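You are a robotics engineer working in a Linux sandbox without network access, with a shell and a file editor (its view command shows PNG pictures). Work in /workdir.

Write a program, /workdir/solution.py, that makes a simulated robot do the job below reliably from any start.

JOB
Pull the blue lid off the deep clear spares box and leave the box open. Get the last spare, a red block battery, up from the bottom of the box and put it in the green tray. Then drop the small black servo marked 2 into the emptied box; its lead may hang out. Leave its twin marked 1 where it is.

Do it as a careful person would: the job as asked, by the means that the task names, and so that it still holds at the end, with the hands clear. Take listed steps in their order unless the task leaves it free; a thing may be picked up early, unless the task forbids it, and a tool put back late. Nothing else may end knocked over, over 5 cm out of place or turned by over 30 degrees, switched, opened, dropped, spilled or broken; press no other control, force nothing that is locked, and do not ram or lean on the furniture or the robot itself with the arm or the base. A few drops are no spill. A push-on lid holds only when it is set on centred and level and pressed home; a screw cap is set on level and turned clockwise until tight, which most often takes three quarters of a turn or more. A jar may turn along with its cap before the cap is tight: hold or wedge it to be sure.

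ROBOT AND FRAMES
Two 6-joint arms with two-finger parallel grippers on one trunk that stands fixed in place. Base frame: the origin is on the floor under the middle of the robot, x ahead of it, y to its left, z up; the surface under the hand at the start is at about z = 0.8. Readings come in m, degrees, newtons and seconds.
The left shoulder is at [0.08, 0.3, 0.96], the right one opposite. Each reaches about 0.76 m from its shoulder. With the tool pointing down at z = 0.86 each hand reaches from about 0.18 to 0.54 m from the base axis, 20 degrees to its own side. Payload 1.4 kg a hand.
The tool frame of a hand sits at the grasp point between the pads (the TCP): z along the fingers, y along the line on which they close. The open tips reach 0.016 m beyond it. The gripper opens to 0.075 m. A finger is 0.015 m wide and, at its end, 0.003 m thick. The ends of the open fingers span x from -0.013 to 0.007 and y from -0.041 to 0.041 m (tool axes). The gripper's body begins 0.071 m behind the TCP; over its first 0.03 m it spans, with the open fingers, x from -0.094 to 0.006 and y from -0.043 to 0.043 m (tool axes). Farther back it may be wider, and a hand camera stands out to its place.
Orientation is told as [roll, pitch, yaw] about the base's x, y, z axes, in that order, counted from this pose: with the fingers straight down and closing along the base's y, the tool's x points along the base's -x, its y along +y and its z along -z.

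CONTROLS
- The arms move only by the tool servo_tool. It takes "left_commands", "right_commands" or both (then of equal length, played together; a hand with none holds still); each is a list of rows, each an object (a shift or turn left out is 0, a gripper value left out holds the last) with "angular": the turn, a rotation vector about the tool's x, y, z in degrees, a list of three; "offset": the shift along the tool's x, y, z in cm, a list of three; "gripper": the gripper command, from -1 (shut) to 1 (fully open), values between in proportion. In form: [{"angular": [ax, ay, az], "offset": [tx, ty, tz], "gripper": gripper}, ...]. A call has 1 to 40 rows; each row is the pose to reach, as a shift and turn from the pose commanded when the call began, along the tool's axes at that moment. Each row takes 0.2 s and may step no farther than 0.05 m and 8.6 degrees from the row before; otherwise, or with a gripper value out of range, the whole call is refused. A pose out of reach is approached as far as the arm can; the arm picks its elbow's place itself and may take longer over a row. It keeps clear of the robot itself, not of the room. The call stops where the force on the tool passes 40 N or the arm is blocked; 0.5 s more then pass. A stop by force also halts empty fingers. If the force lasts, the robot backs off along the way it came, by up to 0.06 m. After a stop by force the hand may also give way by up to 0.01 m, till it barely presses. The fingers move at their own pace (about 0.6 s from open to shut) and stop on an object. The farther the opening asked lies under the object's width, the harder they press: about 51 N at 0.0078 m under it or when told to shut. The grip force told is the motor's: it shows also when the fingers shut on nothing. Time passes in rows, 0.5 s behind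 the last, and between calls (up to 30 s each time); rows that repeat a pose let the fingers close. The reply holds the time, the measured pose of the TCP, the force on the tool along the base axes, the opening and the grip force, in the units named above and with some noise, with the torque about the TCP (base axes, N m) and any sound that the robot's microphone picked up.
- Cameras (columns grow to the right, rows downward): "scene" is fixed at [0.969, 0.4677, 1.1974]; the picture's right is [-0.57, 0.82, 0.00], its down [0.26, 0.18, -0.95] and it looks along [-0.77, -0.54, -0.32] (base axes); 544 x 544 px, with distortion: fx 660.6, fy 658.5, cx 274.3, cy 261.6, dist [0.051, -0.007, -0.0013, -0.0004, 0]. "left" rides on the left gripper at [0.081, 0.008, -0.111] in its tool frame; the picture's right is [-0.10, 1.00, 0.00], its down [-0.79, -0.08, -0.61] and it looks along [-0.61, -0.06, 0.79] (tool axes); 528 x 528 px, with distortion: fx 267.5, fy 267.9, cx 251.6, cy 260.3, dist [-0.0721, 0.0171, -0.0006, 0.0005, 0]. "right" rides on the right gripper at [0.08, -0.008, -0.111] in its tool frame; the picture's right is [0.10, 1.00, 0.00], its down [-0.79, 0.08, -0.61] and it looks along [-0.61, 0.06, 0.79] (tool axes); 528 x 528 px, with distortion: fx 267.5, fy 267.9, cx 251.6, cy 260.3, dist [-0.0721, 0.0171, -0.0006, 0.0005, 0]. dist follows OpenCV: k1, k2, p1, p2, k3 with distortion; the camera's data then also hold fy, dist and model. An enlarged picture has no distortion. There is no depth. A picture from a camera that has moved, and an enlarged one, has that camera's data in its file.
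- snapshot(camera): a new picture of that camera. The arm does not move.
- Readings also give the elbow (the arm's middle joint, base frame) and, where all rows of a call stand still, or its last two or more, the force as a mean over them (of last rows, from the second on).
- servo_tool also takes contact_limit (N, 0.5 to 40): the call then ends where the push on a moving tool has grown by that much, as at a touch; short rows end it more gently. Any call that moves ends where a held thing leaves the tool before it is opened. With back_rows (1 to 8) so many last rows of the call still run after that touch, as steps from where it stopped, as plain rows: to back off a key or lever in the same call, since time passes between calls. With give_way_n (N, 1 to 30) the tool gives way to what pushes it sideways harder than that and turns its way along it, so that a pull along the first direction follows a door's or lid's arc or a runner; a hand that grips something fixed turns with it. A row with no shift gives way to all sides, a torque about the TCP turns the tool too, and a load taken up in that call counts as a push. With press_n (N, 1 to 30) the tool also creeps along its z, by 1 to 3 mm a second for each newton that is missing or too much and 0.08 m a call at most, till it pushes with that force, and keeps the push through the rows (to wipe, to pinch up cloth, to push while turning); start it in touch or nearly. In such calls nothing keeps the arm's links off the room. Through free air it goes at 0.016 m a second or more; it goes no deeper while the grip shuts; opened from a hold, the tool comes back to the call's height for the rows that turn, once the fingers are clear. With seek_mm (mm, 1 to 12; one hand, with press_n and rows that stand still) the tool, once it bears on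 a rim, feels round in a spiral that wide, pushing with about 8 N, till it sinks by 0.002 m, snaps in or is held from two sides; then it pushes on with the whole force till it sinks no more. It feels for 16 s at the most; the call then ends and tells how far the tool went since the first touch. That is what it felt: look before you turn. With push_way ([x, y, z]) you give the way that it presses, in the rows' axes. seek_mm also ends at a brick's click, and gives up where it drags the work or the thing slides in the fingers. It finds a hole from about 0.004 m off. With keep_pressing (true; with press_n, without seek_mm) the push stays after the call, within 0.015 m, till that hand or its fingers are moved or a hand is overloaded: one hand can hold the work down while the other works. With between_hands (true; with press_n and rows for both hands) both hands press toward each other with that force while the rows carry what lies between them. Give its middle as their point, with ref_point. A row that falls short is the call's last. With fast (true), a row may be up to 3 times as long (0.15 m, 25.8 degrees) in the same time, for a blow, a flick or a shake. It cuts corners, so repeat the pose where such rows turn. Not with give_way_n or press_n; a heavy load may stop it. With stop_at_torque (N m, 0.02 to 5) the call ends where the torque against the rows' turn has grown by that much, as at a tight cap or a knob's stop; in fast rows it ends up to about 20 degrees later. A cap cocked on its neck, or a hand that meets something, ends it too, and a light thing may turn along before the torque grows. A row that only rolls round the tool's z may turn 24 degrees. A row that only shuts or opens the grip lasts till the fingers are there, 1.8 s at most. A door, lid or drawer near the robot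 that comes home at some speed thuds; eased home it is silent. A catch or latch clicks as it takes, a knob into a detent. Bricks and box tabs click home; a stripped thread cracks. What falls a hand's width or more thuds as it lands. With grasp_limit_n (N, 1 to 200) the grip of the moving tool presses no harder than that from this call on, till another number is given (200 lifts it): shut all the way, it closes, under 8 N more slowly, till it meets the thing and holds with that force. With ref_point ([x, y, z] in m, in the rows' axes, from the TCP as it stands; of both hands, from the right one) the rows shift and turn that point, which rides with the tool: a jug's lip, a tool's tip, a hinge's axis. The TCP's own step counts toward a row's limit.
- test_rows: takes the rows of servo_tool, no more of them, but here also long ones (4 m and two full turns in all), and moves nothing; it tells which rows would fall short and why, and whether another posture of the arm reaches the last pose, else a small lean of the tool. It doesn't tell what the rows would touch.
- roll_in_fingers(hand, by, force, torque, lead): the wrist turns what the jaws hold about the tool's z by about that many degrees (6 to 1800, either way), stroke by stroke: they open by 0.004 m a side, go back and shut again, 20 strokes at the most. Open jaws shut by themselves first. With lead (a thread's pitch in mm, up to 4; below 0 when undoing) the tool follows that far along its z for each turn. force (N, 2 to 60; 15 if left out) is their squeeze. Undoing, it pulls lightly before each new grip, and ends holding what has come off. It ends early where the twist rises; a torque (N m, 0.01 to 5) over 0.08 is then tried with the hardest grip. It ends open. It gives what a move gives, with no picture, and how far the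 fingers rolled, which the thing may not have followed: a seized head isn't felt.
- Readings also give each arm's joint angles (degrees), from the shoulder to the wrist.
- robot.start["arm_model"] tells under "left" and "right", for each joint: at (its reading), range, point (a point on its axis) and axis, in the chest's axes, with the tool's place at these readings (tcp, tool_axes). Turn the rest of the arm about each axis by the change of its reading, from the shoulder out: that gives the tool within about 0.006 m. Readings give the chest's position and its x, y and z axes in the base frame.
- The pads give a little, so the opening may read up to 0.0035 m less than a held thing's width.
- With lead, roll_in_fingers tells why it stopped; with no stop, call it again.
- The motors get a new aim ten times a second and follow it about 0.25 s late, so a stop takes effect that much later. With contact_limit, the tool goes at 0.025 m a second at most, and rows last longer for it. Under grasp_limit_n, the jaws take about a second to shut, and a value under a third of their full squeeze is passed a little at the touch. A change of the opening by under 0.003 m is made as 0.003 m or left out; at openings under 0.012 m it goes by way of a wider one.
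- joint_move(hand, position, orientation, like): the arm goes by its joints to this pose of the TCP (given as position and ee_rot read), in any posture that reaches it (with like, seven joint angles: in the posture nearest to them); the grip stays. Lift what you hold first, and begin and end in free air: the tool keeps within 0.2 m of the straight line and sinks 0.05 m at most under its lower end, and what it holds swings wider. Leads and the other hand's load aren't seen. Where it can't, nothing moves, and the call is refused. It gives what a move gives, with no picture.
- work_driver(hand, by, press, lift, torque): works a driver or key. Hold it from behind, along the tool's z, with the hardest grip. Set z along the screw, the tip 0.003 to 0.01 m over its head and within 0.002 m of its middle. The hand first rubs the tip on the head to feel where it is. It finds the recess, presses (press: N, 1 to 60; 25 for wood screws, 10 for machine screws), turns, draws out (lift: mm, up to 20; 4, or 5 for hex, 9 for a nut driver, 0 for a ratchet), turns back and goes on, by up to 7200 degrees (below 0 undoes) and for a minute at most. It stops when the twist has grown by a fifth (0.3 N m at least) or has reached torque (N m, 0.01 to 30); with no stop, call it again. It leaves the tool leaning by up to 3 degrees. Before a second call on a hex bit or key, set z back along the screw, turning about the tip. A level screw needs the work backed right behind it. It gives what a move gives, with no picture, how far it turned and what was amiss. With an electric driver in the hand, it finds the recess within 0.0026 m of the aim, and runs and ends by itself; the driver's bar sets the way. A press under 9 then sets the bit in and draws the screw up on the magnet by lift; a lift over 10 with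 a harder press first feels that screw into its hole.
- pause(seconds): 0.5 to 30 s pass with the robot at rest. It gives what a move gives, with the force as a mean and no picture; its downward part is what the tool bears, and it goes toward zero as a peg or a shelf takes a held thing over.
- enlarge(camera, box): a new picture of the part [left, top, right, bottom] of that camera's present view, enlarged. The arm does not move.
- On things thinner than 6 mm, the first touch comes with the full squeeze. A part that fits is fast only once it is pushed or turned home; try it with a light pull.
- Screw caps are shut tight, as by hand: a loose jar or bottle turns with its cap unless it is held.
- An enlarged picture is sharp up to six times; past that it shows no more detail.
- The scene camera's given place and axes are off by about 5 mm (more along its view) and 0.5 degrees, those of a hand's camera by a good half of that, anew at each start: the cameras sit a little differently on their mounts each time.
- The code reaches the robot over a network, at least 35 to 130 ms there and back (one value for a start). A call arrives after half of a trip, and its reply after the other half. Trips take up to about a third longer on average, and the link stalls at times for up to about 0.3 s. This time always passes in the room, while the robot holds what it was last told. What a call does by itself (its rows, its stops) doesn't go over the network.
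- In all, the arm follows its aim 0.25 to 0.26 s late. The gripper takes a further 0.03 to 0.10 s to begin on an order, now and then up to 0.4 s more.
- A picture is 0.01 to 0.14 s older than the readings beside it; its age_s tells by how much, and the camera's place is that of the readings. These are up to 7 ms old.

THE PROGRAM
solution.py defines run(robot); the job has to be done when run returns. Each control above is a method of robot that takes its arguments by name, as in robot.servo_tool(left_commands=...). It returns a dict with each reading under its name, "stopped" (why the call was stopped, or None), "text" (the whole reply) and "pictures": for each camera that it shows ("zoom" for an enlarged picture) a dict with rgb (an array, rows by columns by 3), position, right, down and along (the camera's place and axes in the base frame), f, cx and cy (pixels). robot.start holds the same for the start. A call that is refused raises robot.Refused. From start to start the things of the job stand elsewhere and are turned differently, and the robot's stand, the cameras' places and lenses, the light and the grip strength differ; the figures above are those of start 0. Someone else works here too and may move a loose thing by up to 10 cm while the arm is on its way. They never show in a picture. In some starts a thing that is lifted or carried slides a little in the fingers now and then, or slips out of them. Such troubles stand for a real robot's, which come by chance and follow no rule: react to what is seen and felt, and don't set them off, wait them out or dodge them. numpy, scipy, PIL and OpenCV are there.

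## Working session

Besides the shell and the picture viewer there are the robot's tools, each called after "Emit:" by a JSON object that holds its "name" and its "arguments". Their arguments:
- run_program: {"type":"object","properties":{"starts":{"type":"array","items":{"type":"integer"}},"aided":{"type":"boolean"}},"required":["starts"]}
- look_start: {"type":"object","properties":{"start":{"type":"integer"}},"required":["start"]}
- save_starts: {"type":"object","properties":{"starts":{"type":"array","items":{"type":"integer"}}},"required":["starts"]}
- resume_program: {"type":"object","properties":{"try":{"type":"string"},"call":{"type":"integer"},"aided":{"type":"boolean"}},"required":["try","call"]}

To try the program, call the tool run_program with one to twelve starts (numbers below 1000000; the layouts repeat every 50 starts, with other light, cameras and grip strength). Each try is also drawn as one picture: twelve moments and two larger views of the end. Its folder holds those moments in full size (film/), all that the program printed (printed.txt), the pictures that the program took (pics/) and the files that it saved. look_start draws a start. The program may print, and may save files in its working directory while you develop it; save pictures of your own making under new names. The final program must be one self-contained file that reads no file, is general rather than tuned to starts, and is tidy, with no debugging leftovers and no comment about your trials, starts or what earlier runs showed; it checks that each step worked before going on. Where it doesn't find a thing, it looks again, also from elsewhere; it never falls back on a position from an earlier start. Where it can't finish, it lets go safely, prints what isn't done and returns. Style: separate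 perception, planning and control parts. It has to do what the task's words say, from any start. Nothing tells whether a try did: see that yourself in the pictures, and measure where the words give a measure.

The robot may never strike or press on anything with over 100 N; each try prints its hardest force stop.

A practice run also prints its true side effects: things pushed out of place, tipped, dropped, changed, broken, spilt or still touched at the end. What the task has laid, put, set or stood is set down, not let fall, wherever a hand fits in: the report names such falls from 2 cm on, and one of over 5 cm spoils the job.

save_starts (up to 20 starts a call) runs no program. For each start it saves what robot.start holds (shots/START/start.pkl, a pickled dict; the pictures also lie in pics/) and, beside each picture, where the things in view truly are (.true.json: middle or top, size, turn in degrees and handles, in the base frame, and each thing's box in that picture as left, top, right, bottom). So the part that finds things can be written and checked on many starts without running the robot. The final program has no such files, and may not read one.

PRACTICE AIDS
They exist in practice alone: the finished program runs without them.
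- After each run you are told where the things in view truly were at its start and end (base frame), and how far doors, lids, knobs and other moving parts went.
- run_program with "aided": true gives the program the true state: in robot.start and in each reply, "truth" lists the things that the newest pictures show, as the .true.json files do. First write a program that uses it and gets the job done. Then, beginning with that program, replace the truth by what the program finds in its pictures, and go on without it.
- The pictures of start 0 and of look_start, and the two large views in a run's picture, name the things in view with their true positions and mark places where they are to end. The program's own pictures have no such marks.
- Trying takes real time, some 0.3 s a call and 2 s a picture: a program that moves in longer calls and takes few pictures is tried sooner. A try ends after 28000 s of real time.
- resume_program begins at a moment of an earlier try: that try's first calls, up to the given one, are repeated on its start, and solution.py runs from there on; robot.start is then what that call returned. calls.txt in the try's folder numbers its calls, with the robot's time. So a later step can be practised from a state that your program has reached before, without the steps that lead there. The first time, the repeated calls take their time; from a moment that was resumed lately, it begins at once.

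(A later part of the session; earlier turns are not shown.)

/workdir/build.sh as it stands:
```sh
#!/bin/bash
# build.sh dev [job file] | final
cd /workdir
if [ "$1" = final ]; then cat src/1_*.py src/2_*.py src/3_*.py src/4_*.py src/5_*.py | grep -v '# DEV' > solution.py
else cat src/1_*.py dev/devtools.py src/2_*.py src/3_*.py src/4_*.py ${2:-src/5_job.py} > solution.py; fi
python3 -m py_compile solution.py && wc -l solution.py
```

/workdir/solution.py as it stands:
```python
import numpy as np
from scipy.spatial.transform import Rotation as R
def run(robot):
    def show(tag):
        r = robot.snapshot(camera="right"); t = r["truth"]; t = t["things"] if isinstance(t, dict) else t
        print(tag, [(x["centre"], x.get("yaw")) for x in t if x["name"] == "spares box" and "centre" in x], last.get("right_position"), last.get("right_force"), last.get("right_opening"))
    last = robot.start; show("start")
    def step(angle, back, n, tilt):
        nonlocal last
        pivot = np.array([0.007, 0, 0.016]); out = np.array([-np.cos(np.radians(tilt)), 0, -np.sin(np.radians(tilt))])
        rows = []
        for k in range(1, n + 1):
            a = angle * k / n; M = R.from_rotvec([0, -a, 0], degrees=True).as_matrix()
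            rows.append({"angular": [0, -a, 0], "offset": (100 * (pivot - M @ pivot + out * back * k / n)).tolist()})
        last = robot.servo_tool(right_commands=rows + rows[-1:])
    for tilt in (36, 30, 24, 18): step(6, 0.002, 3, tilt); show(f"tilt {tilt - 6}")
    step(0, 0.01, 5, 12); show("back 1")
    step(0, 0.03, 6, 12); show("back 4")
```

```bash
cd /workdir && cat src/5_job.py; cat dev/j4.py; cat dev/devtools.py; cat dev/edit.py
```

```text
# ======================================================================================
# Looking around
# ======================================================================================

OUTLOOKS = [(1.0, 0, 25), (1.15, -30, 35), (1.4, 30, 15)]  # distance factor, swing and slant
SEARCH_SPOTS = [("left", 0.65, 0.08), ("left", 0.42, 0.15), ("right", 0.42, -0.15),
                ("left", 0.45, 0.38), ("right", 0.45, -0.38), ("right", 0.62, -0.15)]


class Eyes:
    """Takes the hand cameras to where they show a thing, and keeps the world up to date."""

    def __init__(self, link, world, planner, hands):
        self.link, self.world, self.planner, self.hands = link, world, planner, hands

    def view(self, hand, picture):
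        return self.world.hand_view(picture, hand, self.hands[hand].read_joints())

    def look(self, hand):
        self.world.wide_views.append(self.view(hand, self.link.snapshot(hand)))
        return self.world.wide_views[-1]

    def sight(self, hand, name):
        """Looks for a thing from where the hand is; a small one is looked at enlarged."""
        view = self.look(hand)
        if name not in World.CLUES:
            return self.world.sight(view, name)
        for box in self.world.close_ups(view, name):
            close_up = self.view(hand, self.link.enlarge(hand, box))
            outcome = self.world.sight(close_up, name)
            if name == "servo":
                self.world.sight(close_up, "twin")
            if outcome != MISSED:
                return outcome
        return MISSED

    def confirm(self, hand, name):
        """The thing as seen from where the hand is; it must still be in its place."""
        if self.sight(hand, name) != STEADY:
            raise Setback(f"the {name} is no longer where it was")
        return self.world.body(name)

    def aim(self, hand, target, distance, swing=0, slant=25):
        self.hands.make_way_for(hand)
        self.hands.travel(hand, self.planner.viewpoint(hand, target, distance, swing, slant))

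    def revisit(self, hand, name, distance):
        """Looks where a thing should be, from other sides too, until a look bears its place out."""
        for farther, swing, slant in OUTLOOKS:
            spot = self.world.whereabouts(name)
            if spot is None:
                break
            self.aim(hand, spot, distance * farther, swing, slant)
            if self.sight(hand, name) == STEADY:
                return True
        return False

    def find(self, hand, name, distance=0.25):
        """A thing as borne out by a hand's camera; if need be, both hands search the table."""
        if self.revisit(hand, name, distance):
            return self.world.body(name)
        for searcher, x, y in SEARCH_SPOTS:
            self.aim(searcher, np.array([x, y, TABLE]), 0.33, slant=30)
            if self.sight(searcher, name) != MISSED and self.revisit(hand, name, distance):
                return self.world.body(name)
        raise Setback(f"the {name} is not to be seen")

    def take_in_start(self):
        pictures = self.link.robot.start["pictures"]
        views = [self.world.scene_view(pictures["scene"])] + [self.view(hand, pictures[hand]) for hand in HANDS]
        self.world.wide_views += views
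        for view, name in product(views, ("lid", "tray")):
            self.world.sight(view, name)


# ======================================================================================
# The job
# ======================================================================================

TRIES = 8


class Job:
    def __init__(self, robot):
        self.link = Link(robot)
        self.world = World(robot.start, {hand: Kinematics(robot.start, hand) for hand in HANDS})
        self.planner = Planner(self.world)
        self.hands = Hands(self.link, self.world, self.planner)
        self.eyes = Eyes(self.link, self.world, self.planner, self.hands)
        self.lid_is_loose, self.hidden_from_above = False, set()
        self.troubles = (Setback, robot.Refused)

    def persist(self, step, tries=TRIES):
        """Repeats a step until it has seen its own success; tells whether it has."""
        for _ in range(tries):
            try:
                step()
                return True
            except self.troubles as trouble:
                print(f"Setback: {trouble}.")
                note(f"SETBACK {trouble}")  # DEV
            with suppress(*self.troubles):
                self.hands.recover()
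        return False

    def survey(self):
        """Finds the things of the job, and with them how far the arms' readings are off."""
        self.eyes.take_in_start()
        for hand in HANDS:
            self.hands.rise_to(hand, 0.16)
        self.eyes.aim("left", np.array([0.45, 0.35, TABLE]), 0.33)
        self.eyes.sight("left", "tray")
        self.eyes.find("left", "tray")
        self.eyes.find("left", "servo")
        self.eyes.aim("left", self.eyes.find("left", "lid", 0.3).middle, 0.25, -30, 50)
        self.eyes.sight("left", "lid")

    def approach(self, name, grasp, offset, back=0.0):
        """Hovers over a thing, looks at it once more, and gives the pose that grasps it.

        A thing that does not show from there is looked for afresh; if it was only hidden
        behind the fingers, the earlier looks have to do.
        """
        before = self.world.body(name)
        hover = before.pose_to_base(grasp.pose)
        self.hands.travel(grasp.hand, shifted(hover, offset - back * hover[1][:, 2]), grasp.opening)
        if self.eyes.sight(grasp.hand, name) == MISSED and name not in self.hidden_from_above:
            self.hidden_from_above.add(name)
            raise Setback(f"the {name} does not show under the hand")
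        after = self.world.body(name)
        if after.shape != before.shape or norm(after.middle - before.middle) > 0.015 \
                or norm(rotation_vector(before.axes.T @ after.axes)) > 10:
            raise Setback(f"the {name} is no longer where it was")
        return after.pose_to_base(grasp.pose)

    def deliver(self, hand, vessel, plan, up, press):
        """Carries the load over a vessel, looks that it is still there, lowers the load and lets go."""
        load = self.hands.loads[hand]
        self.hands.make_way_for(hand)
        self.hands.travel(hand, shifted(plan(load), up * UP))
        if self.eyes.sight(hand, vessel) != STEADY:
            self.eyes.find(hand, vessel)
            self.hands.travel(hand, shifted(plan(load), up * UP))
        self.hands.lower(hand, plan(load), press)
        self.eyes.look(hand)  # DEV
        self.hands.let_go(hand)

    # The lid

    def open_box(self):
        if not self.lid_is_loose:
            self.pull_lid()
        if not self.persist(self.put_lid_aside, 4) and self.lid_is_in_the_way():
            raise Setback("the lid is still in the way")
        self.eyes.find("right", "box")

    def lid_is_in_the_way(self):
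        if "lid" not in self.world.known:
            return bool(self.hands.holder_of("lid"))
        return self.world.body("box").beside(self.world.body("lid").to_base(LID.face())).min() < -0.012

    def put_lid_aside(self):
        if not self.hands.holder_of("lid"):
            if self.lid_is_aside():
                return
            self.lift_loose_lid()
        self.lay_lid(self.hands.holder_of("lid"))
        if not self.lid_is_aside():
            raise Setback("the lid does not lie flat on the table")

    def lid_is_aside(self):
        """Looks whether the lid lies flat on the table, on none of the other things."""
        hand = "left" if self.world.whereabouts("lid")[1] > 0 else "right"
        face = self.eyes.find(hand, "lid").to_base(LID.face())
        self.world.sight(self.world.wide_views[-1], "tray")
        return (face[:, 2].max() < TABLE + LID.height + 0.01
                and all(body.beside(face).min() > 0 for body in self.world.bodies("lid")))

    def pull_lid(self):
        """One hand holds the box while the other pulls the lid off and lays it down."""
        lid = self.eyes.find("right", "lid")
        holder, end, pinch = self.planner.lid_pull()
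        note(f"pull plan {holder, end, pinch.hand}")  # DEV
        self.hands.make_way_for(holder)
        self.hands.travel(holder, self.planner.hold(lid, end, HOLD_READY + 0.01, 0.13))
        self.hands[holder].settle(self.planner.hold(self.eyes.confirm(holder, "lid"), end, HOLD_READY, 0.03))
        try:
            self.hold_box(holder, end)
            self.pinch_lid(pinch, 0.007)
            self.pop_lid(holder, pinch)
            self.lay_lid(pinch.hand)
        finally:
            self.leave_box(holder)

    def hold_box(self, hand, end):
        """Slides the open fingers along the sides of the box, which they only just span, and shuts them."""
        arm = self.hands[hand]
        for distances in ((0.088, 0.08), (0.074, 0.068, 0.063, HOLD_HOME - 0.004)):
            lid = self.eyes.confirm(hand, "lid")
            for distance in distances:
                arm.line(self.planner.hold(lid, end, distance), 0.003)
            self.world.touched("lid")
        along, across, _ = self.eyes.confirm(hand, "lid").to_own(arm.pose()[0])
        note(f"hold {end * along:.4f} {across:.4f}")  # DEV
        if end * along > HOLD_HOME + 0.0018 or abs(across) > 0.0011:
            raise Setback("the fingers have not got round the box")
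        self.hands.shut_on("lid", Grasp(hand, arm.pose(), FULL_OPENING, (0.06, FULL_OPENING)))
        arm.relax()
        self.world.touched("lid")
        self.world.expect("box", BOX_STANDING, self.eyes.confirm(hand, "lid").place)

    def pinch_lid(self, pinch, press):
        arm, normal = self.hands[pinch.hand], self.world.body("lid").axes[:, 2]
        pose = self.approach("lid", pinch, 0.02 * normal, 0.035)
        arm.settle(shifted(pose, 0.013 * normal))
        arm.line(shifted(pose, -press * normal), 0.003)
        self.hands.shut_on("lid", pinch)

    def pop_lid(self, holder, pinch):
        """Pulls upward, harder step by step, until the lid gives."""
        arm = self.hands[pinch.hand]
        free = arm.pose()[0][2] + 0.025
        for _ in range(22):
            if arm.read("opening") < EMPTY or self.hands[holder].read("opening") < 0.06:
                break
            arm.nudge(0.004 * UP)
            if self.link.has_heard("pop") or arm.pose()[0][2] > free and arm.read("opening") > EMPTY:
                self.lid_is_loose, self.world.postures["lid"] = True, [LID_SHUT, LID_LYING, LID_ASKEW]
                self.hands.take_up("lid", pinch, pinch.pose)
                arm.nudge(0.02 * UP, 5)
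                self.hands.check_load(pinch.hand)
                return
        arm.relax()
        arm.grip(pinch.opening)
        self.world.touched("lid")
        raise Setback("the lid has not come off")

    def lift_loose_lid(self):
        pinch = self.planner.loose_lid_pinch()
        self.hands.make_way_for(pinch.hand)
        self.pinch_lid(pinch, 0.002)
        self.hands.take_up("lid", pinch, pinch.pose)
        self.hands.rise_to(pinch.hand, self.hands[pinch.hand].pose()[0][2] - TABLE + 0.05)

    def lay_lid(self, hand):
        box, servo = self.world.body("box"), self.world.whereabouts("servo")
        rest = self.planner.lid_rest(self.hands.loads[hand], [servo, (servo + box.position) / 2])
        note(f"lid rest {rest[0]}")  # DEV
        self.hands.travel(hand, shifted(rest, 0.03 * UP))
        self.hands.lower(hand, rest, 0.005)
        self.world.expect("lid", LID_LYING, self.hands.let_go(hand).place)

    def leave_box(self, hand):
        """Draws the open fingers off the box, and feels whether it has stuck between them."""
        arm = self.hands[hand]
        hold = arm.pose()
        for last_try in (False, False, True):
            arm.grip(FULL_OPENING)
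            arm.follow(arm.kinematics.reach(self.planner.release(hold)))
            if arm.grip(0.064) < 0.068 or last_try:
                break
            arm.line(hold, 0.004)
        self.hands.rise_to(hand, CLEAR_HEIGHT)
        self.world.touched("box" if "box" in self.world.known else "lid")

    # The battery

    def move_battery(self):
        if not self.hands.holder_of("battery"):
            self.world.hints.setdefault("battery", self.world.body("box").middle)
            self.eyes.find("right", "battery", 0.22)
            if self.battery_is_in_tray():
                return
            self.take_battery()
        hand = self.hands.holder_of("battery")
        self.deliver(hand, "tray", self.planner.tray_rest, 0.05, 0.005)
        self.eyes.find(hand, "battery")
        self.eyes.find(hand, "tray")
        if not self.battery_is_in_tray():
            raise Setback("the battery has not stayed in the tray")

    def battery_is_in_tray(self):
        return self.world.body("tray").beside(self.world.body("battery").middle) < -TRAY.wall

    def take_battery(self):
        self.eyes.find(self.planner.battery_grasp().hand, "battery", 0.22)
        self.world.sight(self.world.wide_views[-1], "box")
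        grasp = self.planner.battery_grasp()
        note(f"battery grasp {grasp.hand} {grasp.opening}")  # DEV
        self.hands.make_way_for(grasp.hand)
        pose = self.approach("battery", grasp, 0.055 * UP)
        self.hands[grasp.hand].settle(shifted(pose, 0.04 * UP))
        self.hands[grasp.hand].descend(pose)
        self.hands.shut_on("battery", grasp)
        self.hands.take_up("battery", grasp)
        self.hands.rise_to(grasp.hand, CLEAR_HEIGHT)

    # The servo

    def move_servo(self):
        if not self.hands.holder_of("servo"):
            if "servo" in self.world.hints and self.servo_is_in_box():
                return
            self.take_servo()
        self.deliver(self.hands.holder_of("servo"), "box", self.planner.box_drop, 0.09, 0)
        if not self.servo_is_in_box():
            raise Setback("the servo has not stayed in the box")

    def servo_is_in_box(self):
        """Looks straight down into the box for the servo's case, and failing that, for the servo anywhere."""
        self.eyes.aim("right", self.world.body("box").middle, 0.22, slant=0)
        view = self.eyes.look("right")
        if self.world.sight(view, "box") == MISSED:
            self.eyes.find("right", "box")
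        spots = [spot for _, spot in case_patches(view.aim(self.world.belief))]
        note(f"cases {np.array(spots)}")  # DEV
        box = self.world.body("box")
        return any(box.beside(spot) < 0 for spot in spots) or box.beside(self.eyes.find("left", "servo").middle) < 0

    def take_servo(self):
        self.eyes.find("left", "box")
        self.eyes.find("left", "servo", 0.22)
        grasp = self.planner.servo_grasp()
        self.hands.make_way_for(grasp.hand)
        pose = self.approach("servo", grasp, 0.045 * UP, 0.015)
        self.hands[grasp.hand].settle(shifted(pose, 0.016 * UP))
        self.hands[grasp.hand].descend(shifted(pose, -0.001 * UP))
        self.hands.shut_on("servo", grasp)
        self.hands.take_up("servo", grasp)
        self.hands.rise_to(grasp.hand, CLEAR_HEIGHT)
        self.eyes.look(grasp.hand)  # DEV

    # The end

    def withdraw(self):
        """Puts back whatever is still held, and takes both hands clear."""
        for hand, load in list(self.hands.loads.items()):
            pose = load.body.pose_to_base(load.grasp.pose)
            self.hands.make_way_for(hand)
            self.hands.travel(hand, shifted(pose, 0.06 * UP))
            self.hands.lower(hand, pose, 0)
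            self.hands.let_go(hand)
        self.hands.make_way_for(None)


def run(robot):
    robot = Recorder(robot)  # DEV
    job = Job(robot)
    steps = [(job.survey, "finding the things"), (job.open_box, "opening the box"),
             (job.move_battery, "putting the battery in the tray"), (job.move_servo, "putting servo 2 in the box")]
    while steps and job.persist(steps[0][0]):
        steps.pop(0)
    job.persist(job.withdraw)
    print("Not done: " + ", ".join(what for _, what in steps) + "." if steps else "The job is done.")


# fault injection: each load is let slip once, some rows after it was taken up
_init = Job.__init__
def _new_init(self, robot):
    _init(self, robot)
    rng = np.random.default_rng(int(robot.start["pictures"]["scene"]["rgb"].astype(int).sum()))
    left = {name: int(rng.integers(*span)) for name, span in SPANS.items()}
    note(f"SABOTAGE {left}"); print(left)
    move = self.link.move
    def sabotaged(**args):
        (key, rows), = args.items(); hand = key.split("_")[0]; load = self.hands.loads.get(hand)
        if load is None or load.name not in left: return move(**args)
        n = left[load.name]
        if n >= len(rows):
            left[load.name] -= len(rows); return move(**args)
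        del left[load.name]
        wide = 2 * (self.hands[hand].read("opening") + 0.012) / FULL_OPENING - 1
        rows = [dict(r) for r in rows[:n + 1]][:30]
        rows += [dict(rows[-1]) for _ in range(7)]
        for r in rows[-8:-4]: r["gripper"] = wide
        for r in rows[-4:]: r["gripper"] = -1
        reply = move(**{key: rows}); reply["stopped"] = "stopped by sabotage"
        return reply
    self.link.move = sabotaged
Job.__init__ = _new_init
SPANS = {"lid": (2, 22), "battery": (3, 26), "servo": (5, 30)}


# DEV TOOLS
import pickle
np.set_printoptions(precision=4, suppress=True, linewidth=200)
LOG = []
def note(text, level=1):
    LOG.append(text)
    with open("log.txt", "a") as f: f.write(text + "\n")
class Recorder:
    def __init__(self, robot):
        self.robot, self.start, self.Refused, self.count = robot, robot.start, robot.Refused, 0
        self.pictures = 0; self.save("start", {}, robot.start)
    def save(self, name, args, reply):
        r = dict(reply); r["pictures"] = {c: {k: v for k, v in p.items() if k != "rgb"} for c, p in (reply.get("pictures") or {}).items()}
        with open("replies.pkl", "ab") as f: pickle.dump((name, args if name != "servo_tool" else None, r), f)
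        if reply.get("pictures") and name != "start": self.pictures += 1; note(f"picture #{self.pictures} {list(reply['pictures'])}")
    def __getattr__(self, name):
        def call(**args):
            reply = getattr(self.robot, name)(**args); self.count += 1; self.save(name, args, reply); return reply
        return call
G,P,L,C,J=['/workdir/src/'+f for f in ('1_geometry.py','2_perception.py','3_planning.py','4_control.py','5_job.py')]
def sub(path, old, new, count=1):
    s=open(path).read(); assert s.count(old)>=1, (path, old)
    assert count!=1 or s.count(old)==1, ('many', old)
    open(path,'w').write(s.replace(old,new))
def between(path, first, last, new):
    s=open(path).read(); a=s.index(first); b=s.index(last,a) if last else len(s)
    open(path,'w').write(s[:a]+new+s[b:])
```

```bash
cd /workdir && ./build.sh dev && ls runs | tail -3
```

```text
1802 solution.py
028_start9
029_start16
030_start16
```

Emit:
{"name": "run_program", "arguments": {"starts": [16,17,18,21,23,24], "aided": true}}

```text
start 16: the program ran to its end; ended at 234 s after 130 calls; force stops 0; side effects: none; picture: runs/031_start16/film.png
truly, at the start (base frame, m): spares box middle [0.43, -0.2, 0.83], turned -90.0 degrees; block battery middle [0.43, -0.23, 0.828], turned -90.0 degrees; passed parts tray top [0.461, 0.08, 0.803], turned 166.0 degrees; number two micro servo middle [0.685, -0.002, 0.806], turned -39.0 degrees; lid middle [0.43, -0.2, 0.859], turned -90.0 degrees; brass standoff middle [0.597, 0.283, 0.802], turned -50.0 degrees; passed parts tray middle [0.461, 0.08, 0.811], turned 166.0 degrees; servo holder middle [0.635, 0.36, 0.808], turned -90.0 degrees; small nylon gear middle [0.63, 0.22, 0.804], turned -90.0 degrees; battery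 pack middle [0.635, 0.5, 0.829], turned -80.0 degrees; splitter board middle [0.615, -0.225, 0.804], turned -102.0 degrees; battery pack middle [0.608, 0.558, 0.807], turned -104.0 degrees; power bank middle [0.611, 0.037, 0.807], turned -84.0 degrees; big speed controller middle [0.685, 0.079, 0.805], turned -63.0 degrees; sweep button middle [0.766, 0.315, 0.83], slid to -0.0 (shut 0.0, open 0.002); cable tie middle [0.616, -0.085, 0.802], turned 91.0 degrees
truly, at the end (base frame, m): spares box middle [0.426, -0.197, 0.83], turned -89.0 degrees; block battery middle [0.46, 0.081, 0.828], turned -70.0 degrees; passed parts tray top [0.461, 0.08, 0.803], turned 166.0 degrees; number two micro servo middle [0.431, -0.185, 0.814], turned -26.0 degrees; servo lead middle [0.432, -0.258, 0.834]; number two servo plug middle [0.509, -0.253, 0.803], turned -19.0 degrees; number two servo shaft middle [0.443, -0.173, 0.807], turned to 20.0 degrees (shut -90.0, open 90.0); wire offcut middle [0.6, -0.411, 0.801], turned -80.0 degrees; lid middle [0.566, 0.266, 0.81], turned -60.0 degrees; battery pack middle [0.635, 0.5, 0.829], turned -80.0 degrees; battery pack middle [0.608, 0.558, 0.807], turned -104.0 degrees; servo holder middle [0.635, 0.36, 0.808], turned -90.0 degrees; splitter board middle [0.615, -0.225, 0.804], turned -102.0 degrees; passed parts tray middle [0.461, 0.08, 0.811], turned 166.0 degrees; small nylon gear middle [0.634, 0.221, 0.804], turned -91.0 degrees; soldering iron middle [0.723, -0.53, 0.84], turned -90.0 degrees
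truly, parts that move: sweep button slides from 0 (shut) to 2 (open) mm: -0 at the start, -0 to -0 on the way, -0 at the end; number two servo shaft turns from -90 (shut) to 90 (open) degrees: 20 at the start, 20 to 20 on the way, 20 at the end; pulse knob turns from 0 (shut) to 270 (open) degrees: 67.5 at the start, 67.5 to 67.5 on the way, 67.5 at the end; big controller brake switch slides from 0 (shut) to 2 (open) mm: 0 at the start, 0 to 0 on the way, 0 at the end; number one servo shaft turns from -90 (shut) to 90 (open) degrees: -35 at the start, -35 to -35 on the way, -35 at the end
The job is done.

start 17: the program ran to its end; ended at 770 s after 539 calls; force stops 1, the hardest at 40 N; side effects: tub/cap on the floor; picture: runs/031_start17/film.png
truly, at the start (base frame, m): spares box middle [0.43, -0.1, 0.83], turned -90.0 degrees; block battery middle [0.43, -0.13, 0.828], turned -90.0 degrees; passed parts tray top [0.475, 0.268, 0.803], turned 83.0 degrees; number two micro servo middle [0.685, 0.098, 0.806], turned -39.0 degrees; passed parts tray middle [0.475, 0.268, 0.811], turned 83.0 degrees; lid middle [0.43, -0.1, 0.859], turned -90.0 degrees; wire offcut middle [0.6, -0.311, 0.801], turned -80.0 degrees; brass standoff middle [0.597, 0.383, 0.802], turned -50.0 degrees; small nylon gear middle [0.63, 0.32, 0.804], turned -90.0 degrees; wire offcut middle [0.635, -0.331, 0.801], turned -30.0 degrees; power bank middle [0.611, 0.137, 0.807], turned -84.0 degrees; splitter board middle [0.615, -0.125, 0.804], turned -102.0 degrees; servo holder middle [0.635, 0.46, 0.808], turned -90.0 degrees; splitter board middle [0.69, -0.2, 0.804], turned -82.0 degrees; big speed controller middle [0.685, 0.179, 0.805], turned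 -63.0 degrees; motor wire middle [0.671, 0.139, 0.803]
truly, at the end (base frame, m): spares box middle [0.45, 0.108, 0.83], turned -115.0 degrees; block battery middle [0.471, 0.269, 0.828], turned -81.0 degrees; passed parts tray top [0.475, 0.268, 0.803], turned 83.0 degrees; number two micro servo middle [0.451, 0.105, 0.812], turned -39.0 degrees; servo lead middle [0.436, 0.044, 0.831]; number two servo shaft middle [0.465, 0.114, 0.808], turned to 20.0 degrees (shut -90.0, open 90.0); number two servo plug middle [0.514, 0.037, 0.802], turned -30.0 degrees; cable tie middle [0.616, 0.015, 0.802], turned 91.0 degrees; passed parts tray middle [0.475, 0.268, 0.811], turned 83.0 degrees; splitter board middle [0.615, -0.125, 0.804], turned -102.0 degrees; power bank middle [0.611, 0.137, 0.807], turned -84.0 degrees
truly, parts that move: number two servo shaft turns from -90 (shut) to 90 (open) degrees: 20 at the start, 20 to 20 on the way, 20 at the end; sweep button slides from 0 (shut) to 2 (open) mm: -0 at the start, -0 to -0 on the way, -0 at the end; centre button slides from 0 (shut) to 2 (open) mm: -0 at the start, -0 to -0 on the way, -0 at the end; big controller brake switch slides from 0 (shut) to 2 (open) mm: 0 at the start, 0 to 0 on the way, 0 at the end; number one servo shaft turns from -90 (shut) to 90 (open) degrees: -35 at the start, -35 to -35 on the way, -35 at the end
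Setback: the left arm has stopped in row 2 (right hand): the held thing left the tool; the commanded pose is now the measured one.
Setback: the left arm has stopped in row 16 (left hand): the held thing left the tool; the commanded pose is now the measured one.
Setback: the lid is not to be seen.
Setback: the lid is not to be seen.
Setback: the lid is not to be seen.
Setback: the lid is not to be seen.
Setback: the right arm has stopped in row 4 (right hand): the force on the tool passed its limit at 40 N (the readings are from after the stop); the commanded pose is now the measured one.
Setback: the box is not to be seen.
Setback: the box is not to be seen.
Setback: the box is not to be seen.
Setback: the box is not to be seen.
Setback: the box is not to be seen.
Setback: the box is not to be seen.
Setback: the box is not to be seen.
Setback: the box is not to be seen.
Not done: putting servo 2 in the box.

start 18: the program ran to its end; ended at 264 s after 138 calls; force stops 0; side effects: none; picture: runs/031_start18/film.png
truly, at the start (base frame, m): spares box middle [0.43, -0.15, 0.83], turned -90.0 degrees; block battery middle [0.43, -0.18, 0.828], turned -90.0 degrees; passed parts tray top [0.376, 0.192, 0.803], turned 138.0 degrees; number two micro servo middle [0.685, 0.048, 0.806], turned -39.0 degrees; passed parts tray middle [0.376, 0.192, 0.811], turned 138.0 degrees; lid middle [0.43, -0.15, 0.859], turned -90.0 degrees; brass standoff middle [0.597, 0.333, 0.802], turned -50.0 degrees; wire offcut middle [0.6, -0.361, 0.801], turned -80.0 degrees; small nylon gear middle [0.63, 0.27, 0.804], turned -90.0 degrees; splitter board middle [0.615, -0.175, 0.804], turned -102.0 degrees; servo holder middle [0.635, 0.41, 0.808], turned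 -90.0 degrees; splitter board middle [0.69, -0.25, 0.804], turned -82.0 degrees; power bank middle [0.611, 0.087, 0.807], turned -84.0 degrees; big speed controller middle [0.685, 0.129, 0.805], turned -63.0 degrees; battery pack middle [0.635, 0.55, 0.829], turned -80.0 degrees; cable tie middle [0.616, -0.035, 0.802], turned 91.0 degrees
truly, at the end (base frame, m): spares box middle [0.426, -0.142, 0.83], turned -90.0 degrees; block battery middle [0.371, 0.194, 0.828], turned -90.0 degrees; passed parts tray top [0.376, 0.192, 0.803], turned 138.0 degrees; number two micro servo middle [0.435, -0.128, 0.812], turned 2.0 degrees; passed parts tray middle [0.376, 0.192, 0.811], turned 138.0 degrees; servo lead middle [0.463, -0.191, 0.842]; lid middle [0.553, 0.279, 0.808], turned -60.0 degrees; brass standoff middle [0.597, 0.333, 0.802], turned -50.0 degrees; servo holder middle [0.635, 0.41, 0.808], turned -90.0 degrees; number two servo plug middle [0.53, -0.166, 0.806], turned 4.0 degrees; number two servo shaft middle [0.44, -0.112, 0.808], turned to 20.0 degrees (shut -90.0, open 90.0); small nylon gear middle [0.63, 0.27, 0.804], turned -90.0 degrees; soldering iron middle [0.723, -0.48, 0.84], turned -90.0 degrees; splitter board middle [0.615, -0.175, 0.804], turned -102.0 degrees; iron cord middle [0.691, -0.582, 0.808]; splitter board middle [0.69, -0.25, 0.804], turned -82.0 degrees
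truly, parts that move: sweep button slides from 0 (shut) to 2 (open) mm: -0 at the start, -0 to -0 on the way, -0 at the end; number two servo shaft turns from -90 (shut) to 90 (open) degrees: 20 at the start, 20 to 20 on the way, 20 at the end; pulse knob turns from 0 (shut) to 270 (open) degrees: 67.5 at the start, 67.5 to 67.5 on the way, 67.5 at the end; big controller brake switch slides from 0 (shut) to 2 (open) mm: 0 at the start, 0 to 0 on the way, 0 at the end; number one servo shaft turns from -90 (shut) to 90 (open) degrees: -35 at the start, -35 to -35 on the way, -35 at the end
The job is done.

start 21: the program ran to its end; ended at 237 s after 130 calls; force stops 0; side effects: none; picture: runs/031_start21/film.png
truly, at the start (base frame, m): spares box middle [0.43, -0.15, 0.83], turned -90.0 degrees; block battery middle [0.43, -0.18, 0.828], turned -90.0 degrees; passed parts tray top [0.408, 0.158, 0.803], turned 128.0 degrees; number two micro servo middle [0.685, 0.048, 0.806], turned -39.0 degrees; lid middle [0.43, -0.15, 0.859], turned -90.0 degrees; passed parts tray middle [0.408, 0.158, 0.811], turned 128.0 degrees; brass standoff middle [0.597, 0.333, 0.802], turned -50.0 degrees; wire offcut middle [0.6, -0.361, 0.801], turned -80.0 degrees; small nylon gear middle [0.63, 0.27, 0.804], turned -90.0 degrees; splitter board middle [0.615, -0.175, 0.804], turned -102.0 degrees; servo holder middle [0.635, 0.41, 0.808], turned -90.0 degrees; power bank middle [0.611, 0.087, 0.807], turned -84.0 degrees; big speed controller middle [0.685, 0.129, 0.805], turned -63.0 degrees; cable tie middle [0.616, -0.035, 0.802], turned 91.0 degrees; battery pack middle [0.635, 0.55, 0.829], turned -80.0 degrees; motor wire middle [0.671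, 0.089, 0.803]
truly, at the end (base frame, m): spares box middle [0.428, -0.144, 0.83], turned -90.0 degrees; block battery middle [0.409, 0.161, 0.828], turned -39.0 degrees; passed parts tray top [0.408, 0.158, 0.803], turned 128.0 degrees; number two micro servo middle [0.429, -0.134, 0.813], turned -19.0 degrees; servo lead middle [0.442, -0.189, 0.849]; lid middle [0.544, 0.27, 0.808], turned -60.0 degrees; passed parts tray middle [0.408, 0.158, 0.811], turned 128.0 degrees; number two servo plug middle [0.509, -0.171, 0.806], turned -2.0 degrees; number two servo shaft middle [0.439, -0.121, 0.807], turned to 20.0 degrees (shut -90.0, open 90.0); soldering iron middle [0.723, -0.48, 0.84], turned -90.0 degrees; splitter board middle [0.615, -0.175, 0.804], turned -102.0 degrees; splitter board middle [0.69, -0.25, 0.804], turned -82.0 degrees; iron cord middle [0.691, -0.582, 0.808]; iron stand middle [0.73, -0.48, 0.825], turned -90.0 degrees
truly, parts that move: number two servo shaft turns from -90 (shut) to 90 (open) degrees: 20 at the start, 20 to 20 on the way, 20 at the end; big controller brake switch slides from 0 (shut) to 2 (open) mm: 0 at the start, 0 to 0 on the way, 0 at the end; number one servo shaft turns from -90 (shut) to 90 (open) degrees: -35 at the start, -35 to -35 on the way, -35 at the end
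The job is done.

start 23: the program ran to its end; ended at 254 s after 136 calls; force stops 0; side effects: none; picture: runs/031_start23/film.png
truly, at the start (base frame, m): spares box middle [0.43, -0.15, 0.83], turned -90.0 degrees; passed parts tray top [0.461, 0.104, 0.803], turned 65.0 degrees; number two micro servo middle [0.685, 0.048, 0.806], turned -39.0 degrees; lid middle [0.43, -0.15, 0.859], turned -90.0 degrees; brass standoff middle [0.597, 0.333, 0.802], turned -50.0 degrees; passed parts tray middle [0.461, 0.104, 0.811], turned 65.0 degrees; wire offcut middle [0.6, -0.361, 0.801], turned -80.0 degrees; small nylon gear middle [0.63, 0.27, 0.804], turned -90.0 degrees; splitter board middle [0.615, -0.175, 0.804], turned -102.0 degrees; servo holder middle [0.635, 0.41, 0.808], turned -90.0 degrees; splitter board middle [0.69, -0.25, 0.804], turned -82.0 degrees; power bank middle [0.611, 0.087, 0.807], turned -84.0 degrees; big speed controller middle [0.685, 0.129, 0.805], turned -63.0 degrees; battery pack middle [0.635, 0.55, 0.829], turned -80.0 degrees; cable tie middle [0.616, -0.035, 0.802], turned 91.0 degrees; motor wire middle [0.671, 0.089, 0.803]
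truly, at the end (base frame, m): spares box middle [0.427, -0.142, 0.83], turned -90.0 degrees; block battery middle [0.458, 0.105, 0.828], turned -140.0 degrees; passed parts tray top [0.461, 0.104, 0.803], turned 65.0 degrees; number two micro servo middle [0.43, -0.125, 0.812], turned 5.0 degrees; servo lead middle [0.462, -0.192, 0.842]; lid middle [0.586, 0.294, 0.808], turned -60.0 degrees; servo holder middle [0.635, 0.41, 0.808], turned -90.0 degrees; passed parts tray middle [0.461, 0.104, 0.811], turned 65.0 degrees; number two servo plug middle [0.534, -0.175, 0.806], turned -2.0 degrees; number two servo shaft middle [0.434, -0.109, 0.809], turned to 20.0 degrees (shut -90.0, open 90.0); soldering iron middle [0.723, -0.48, 0.84], turned -90.0 degrees; splitter board middle [0.615, -0.175, 0.804], turned -102.0 degrees; iron cord middle [0.691, -0.582, 0.808]; splitter board middle [0.69, -0.25, 0.804], turned -82.0 degrees
truly, parts that move: sweep button slides from 0 (shut) to 2 (open) mm: -0 at the start, -0 to -0 on the way, -0 at the end; number two servo shaft turns from -90 (shut) to 90 (open) degrees: 20 at the start, 20 to 20 on the way, 20 at the end; pulse knob turns from 0 (shut) to 270 (open) degrees: 67.5 at the start, 67.5 to 67.5 on the way, 67.5 at the end; centre button slides from 0 (shut) to 2 (open) mm: -0 at the start, -0 to -0 on the way, -0 at the end; big controller brake switch slides from 0 (shut) to 2 (open) mm: 0 at the start, 0 to 0 on the way, 0 at the end; number one servo shaft turns from -90 (shut) to 90 (open) degrees: -35 at the start, -35 to -35 on the way, -35 at the end
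The job is done.

start 24: the program ran to its end; ended at 252 s after 135 calls; force stops 0; side effects: none; picture: runs/031_start24/film.png
truly, at the start (base frame, m): spares box middle [0.43, -0.05, 0.83], turned -90.0 degrees; block battery middle [0.43, -0.08, 0.828], turned -90.0 degrees; passed parts tray top [0.472, 0.124, 0.803], turned -2.0 degrees; number two micro servo middle [0.685, 0.148, 0.806], turned -39.0 degrees; passed parts tray middle [0.472, 0.124, 0.811], turned -2.0 degrees; wire offcut middle [0.6, -0.261, 0.801], turned -80.0 degrees; power bank middle [0.611, 0.187, 0.807], turned -84.0 degrees; brass standoff middle [0.597, 0.433, 0.802], turned -50.0 degrees; small nylon gear middle [0.63, 0.37, 0.804], turned -90.0 degrees; lid middle [0.43, -0.05, 0.859], turned -90.0 degrees; big speed controller middle [0.685, 0.229, 0.805], turned -63.0 degrees; motor wire middle [0.671, 0.189, 0.803]; motor wire middle [0.677, 0.191, 0.804]; cable tie middle [0.616, 0.065, 0.802], turned 91.0 degrees; splitter board middle [0.615, -0.075, 0.804], turned -102.0 degrees; splitter board middle [0.69, -0.15, 0.804], turned -82.0 degrees
truly, at the end (base frame, m): spares box middle [0.429, -0.042, 0.83], turned -89.0 degrees; block battery middle [0.47, 0.126, 0.828], turned -91.0 degrees; passed parts tray top [0.472, 0.124, 0.803], turned -2.0 degrees; number two micro servo middle [0.428, -0.042, 0.813], turned 4.0 degrees; lid middle [0.435, 0.327, 0.808], turned -59.0 degrees; brass standoff middle [0.597, 0.433, 0.802], turned -50.0 degrees; small nylon gear middle [0.63, 0.37, 0.804], turned -90.0 degrees; passed parts tray middle [0.472, 0.124, 0.811], turned -2.0 degrees; wire offcut middle [0.6, -0.261, 0.801], turned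 -80.0 degrees; servo lead middle [0.456, -0.098, 0.833]; power bank middle [0.611, 0.187, 0.807], turned -84.0 degrees; soldering iron middle [0.723, -0.38, 0.84], turned -90.0 degrees; iron cord middle [0.691, -0.482, 0.808]; big speed controller middle [0.685, 0.229, 0.805], turned -63.0 degrees; motor wire middle [0.671, 0.189, 0.803]; capacitor wire middle [0.683, 0.206, 0.802]
truly, parts that move: number two servo shaft turns from -90 (shut) to 90 (open) degrees: 20 at the start, 20 to 20 on the way, 20 at the end; big controller brake switch slides from 0 (shut) to 2 (open) mm: 0 at the start, 0 to 0 on the way, 0 at the end; number one servo shaft turns from -90 (shut) to 90 (open) degrees: -35 at the start, -35 to -35 on the way, -35 at the end
The job is done.
```

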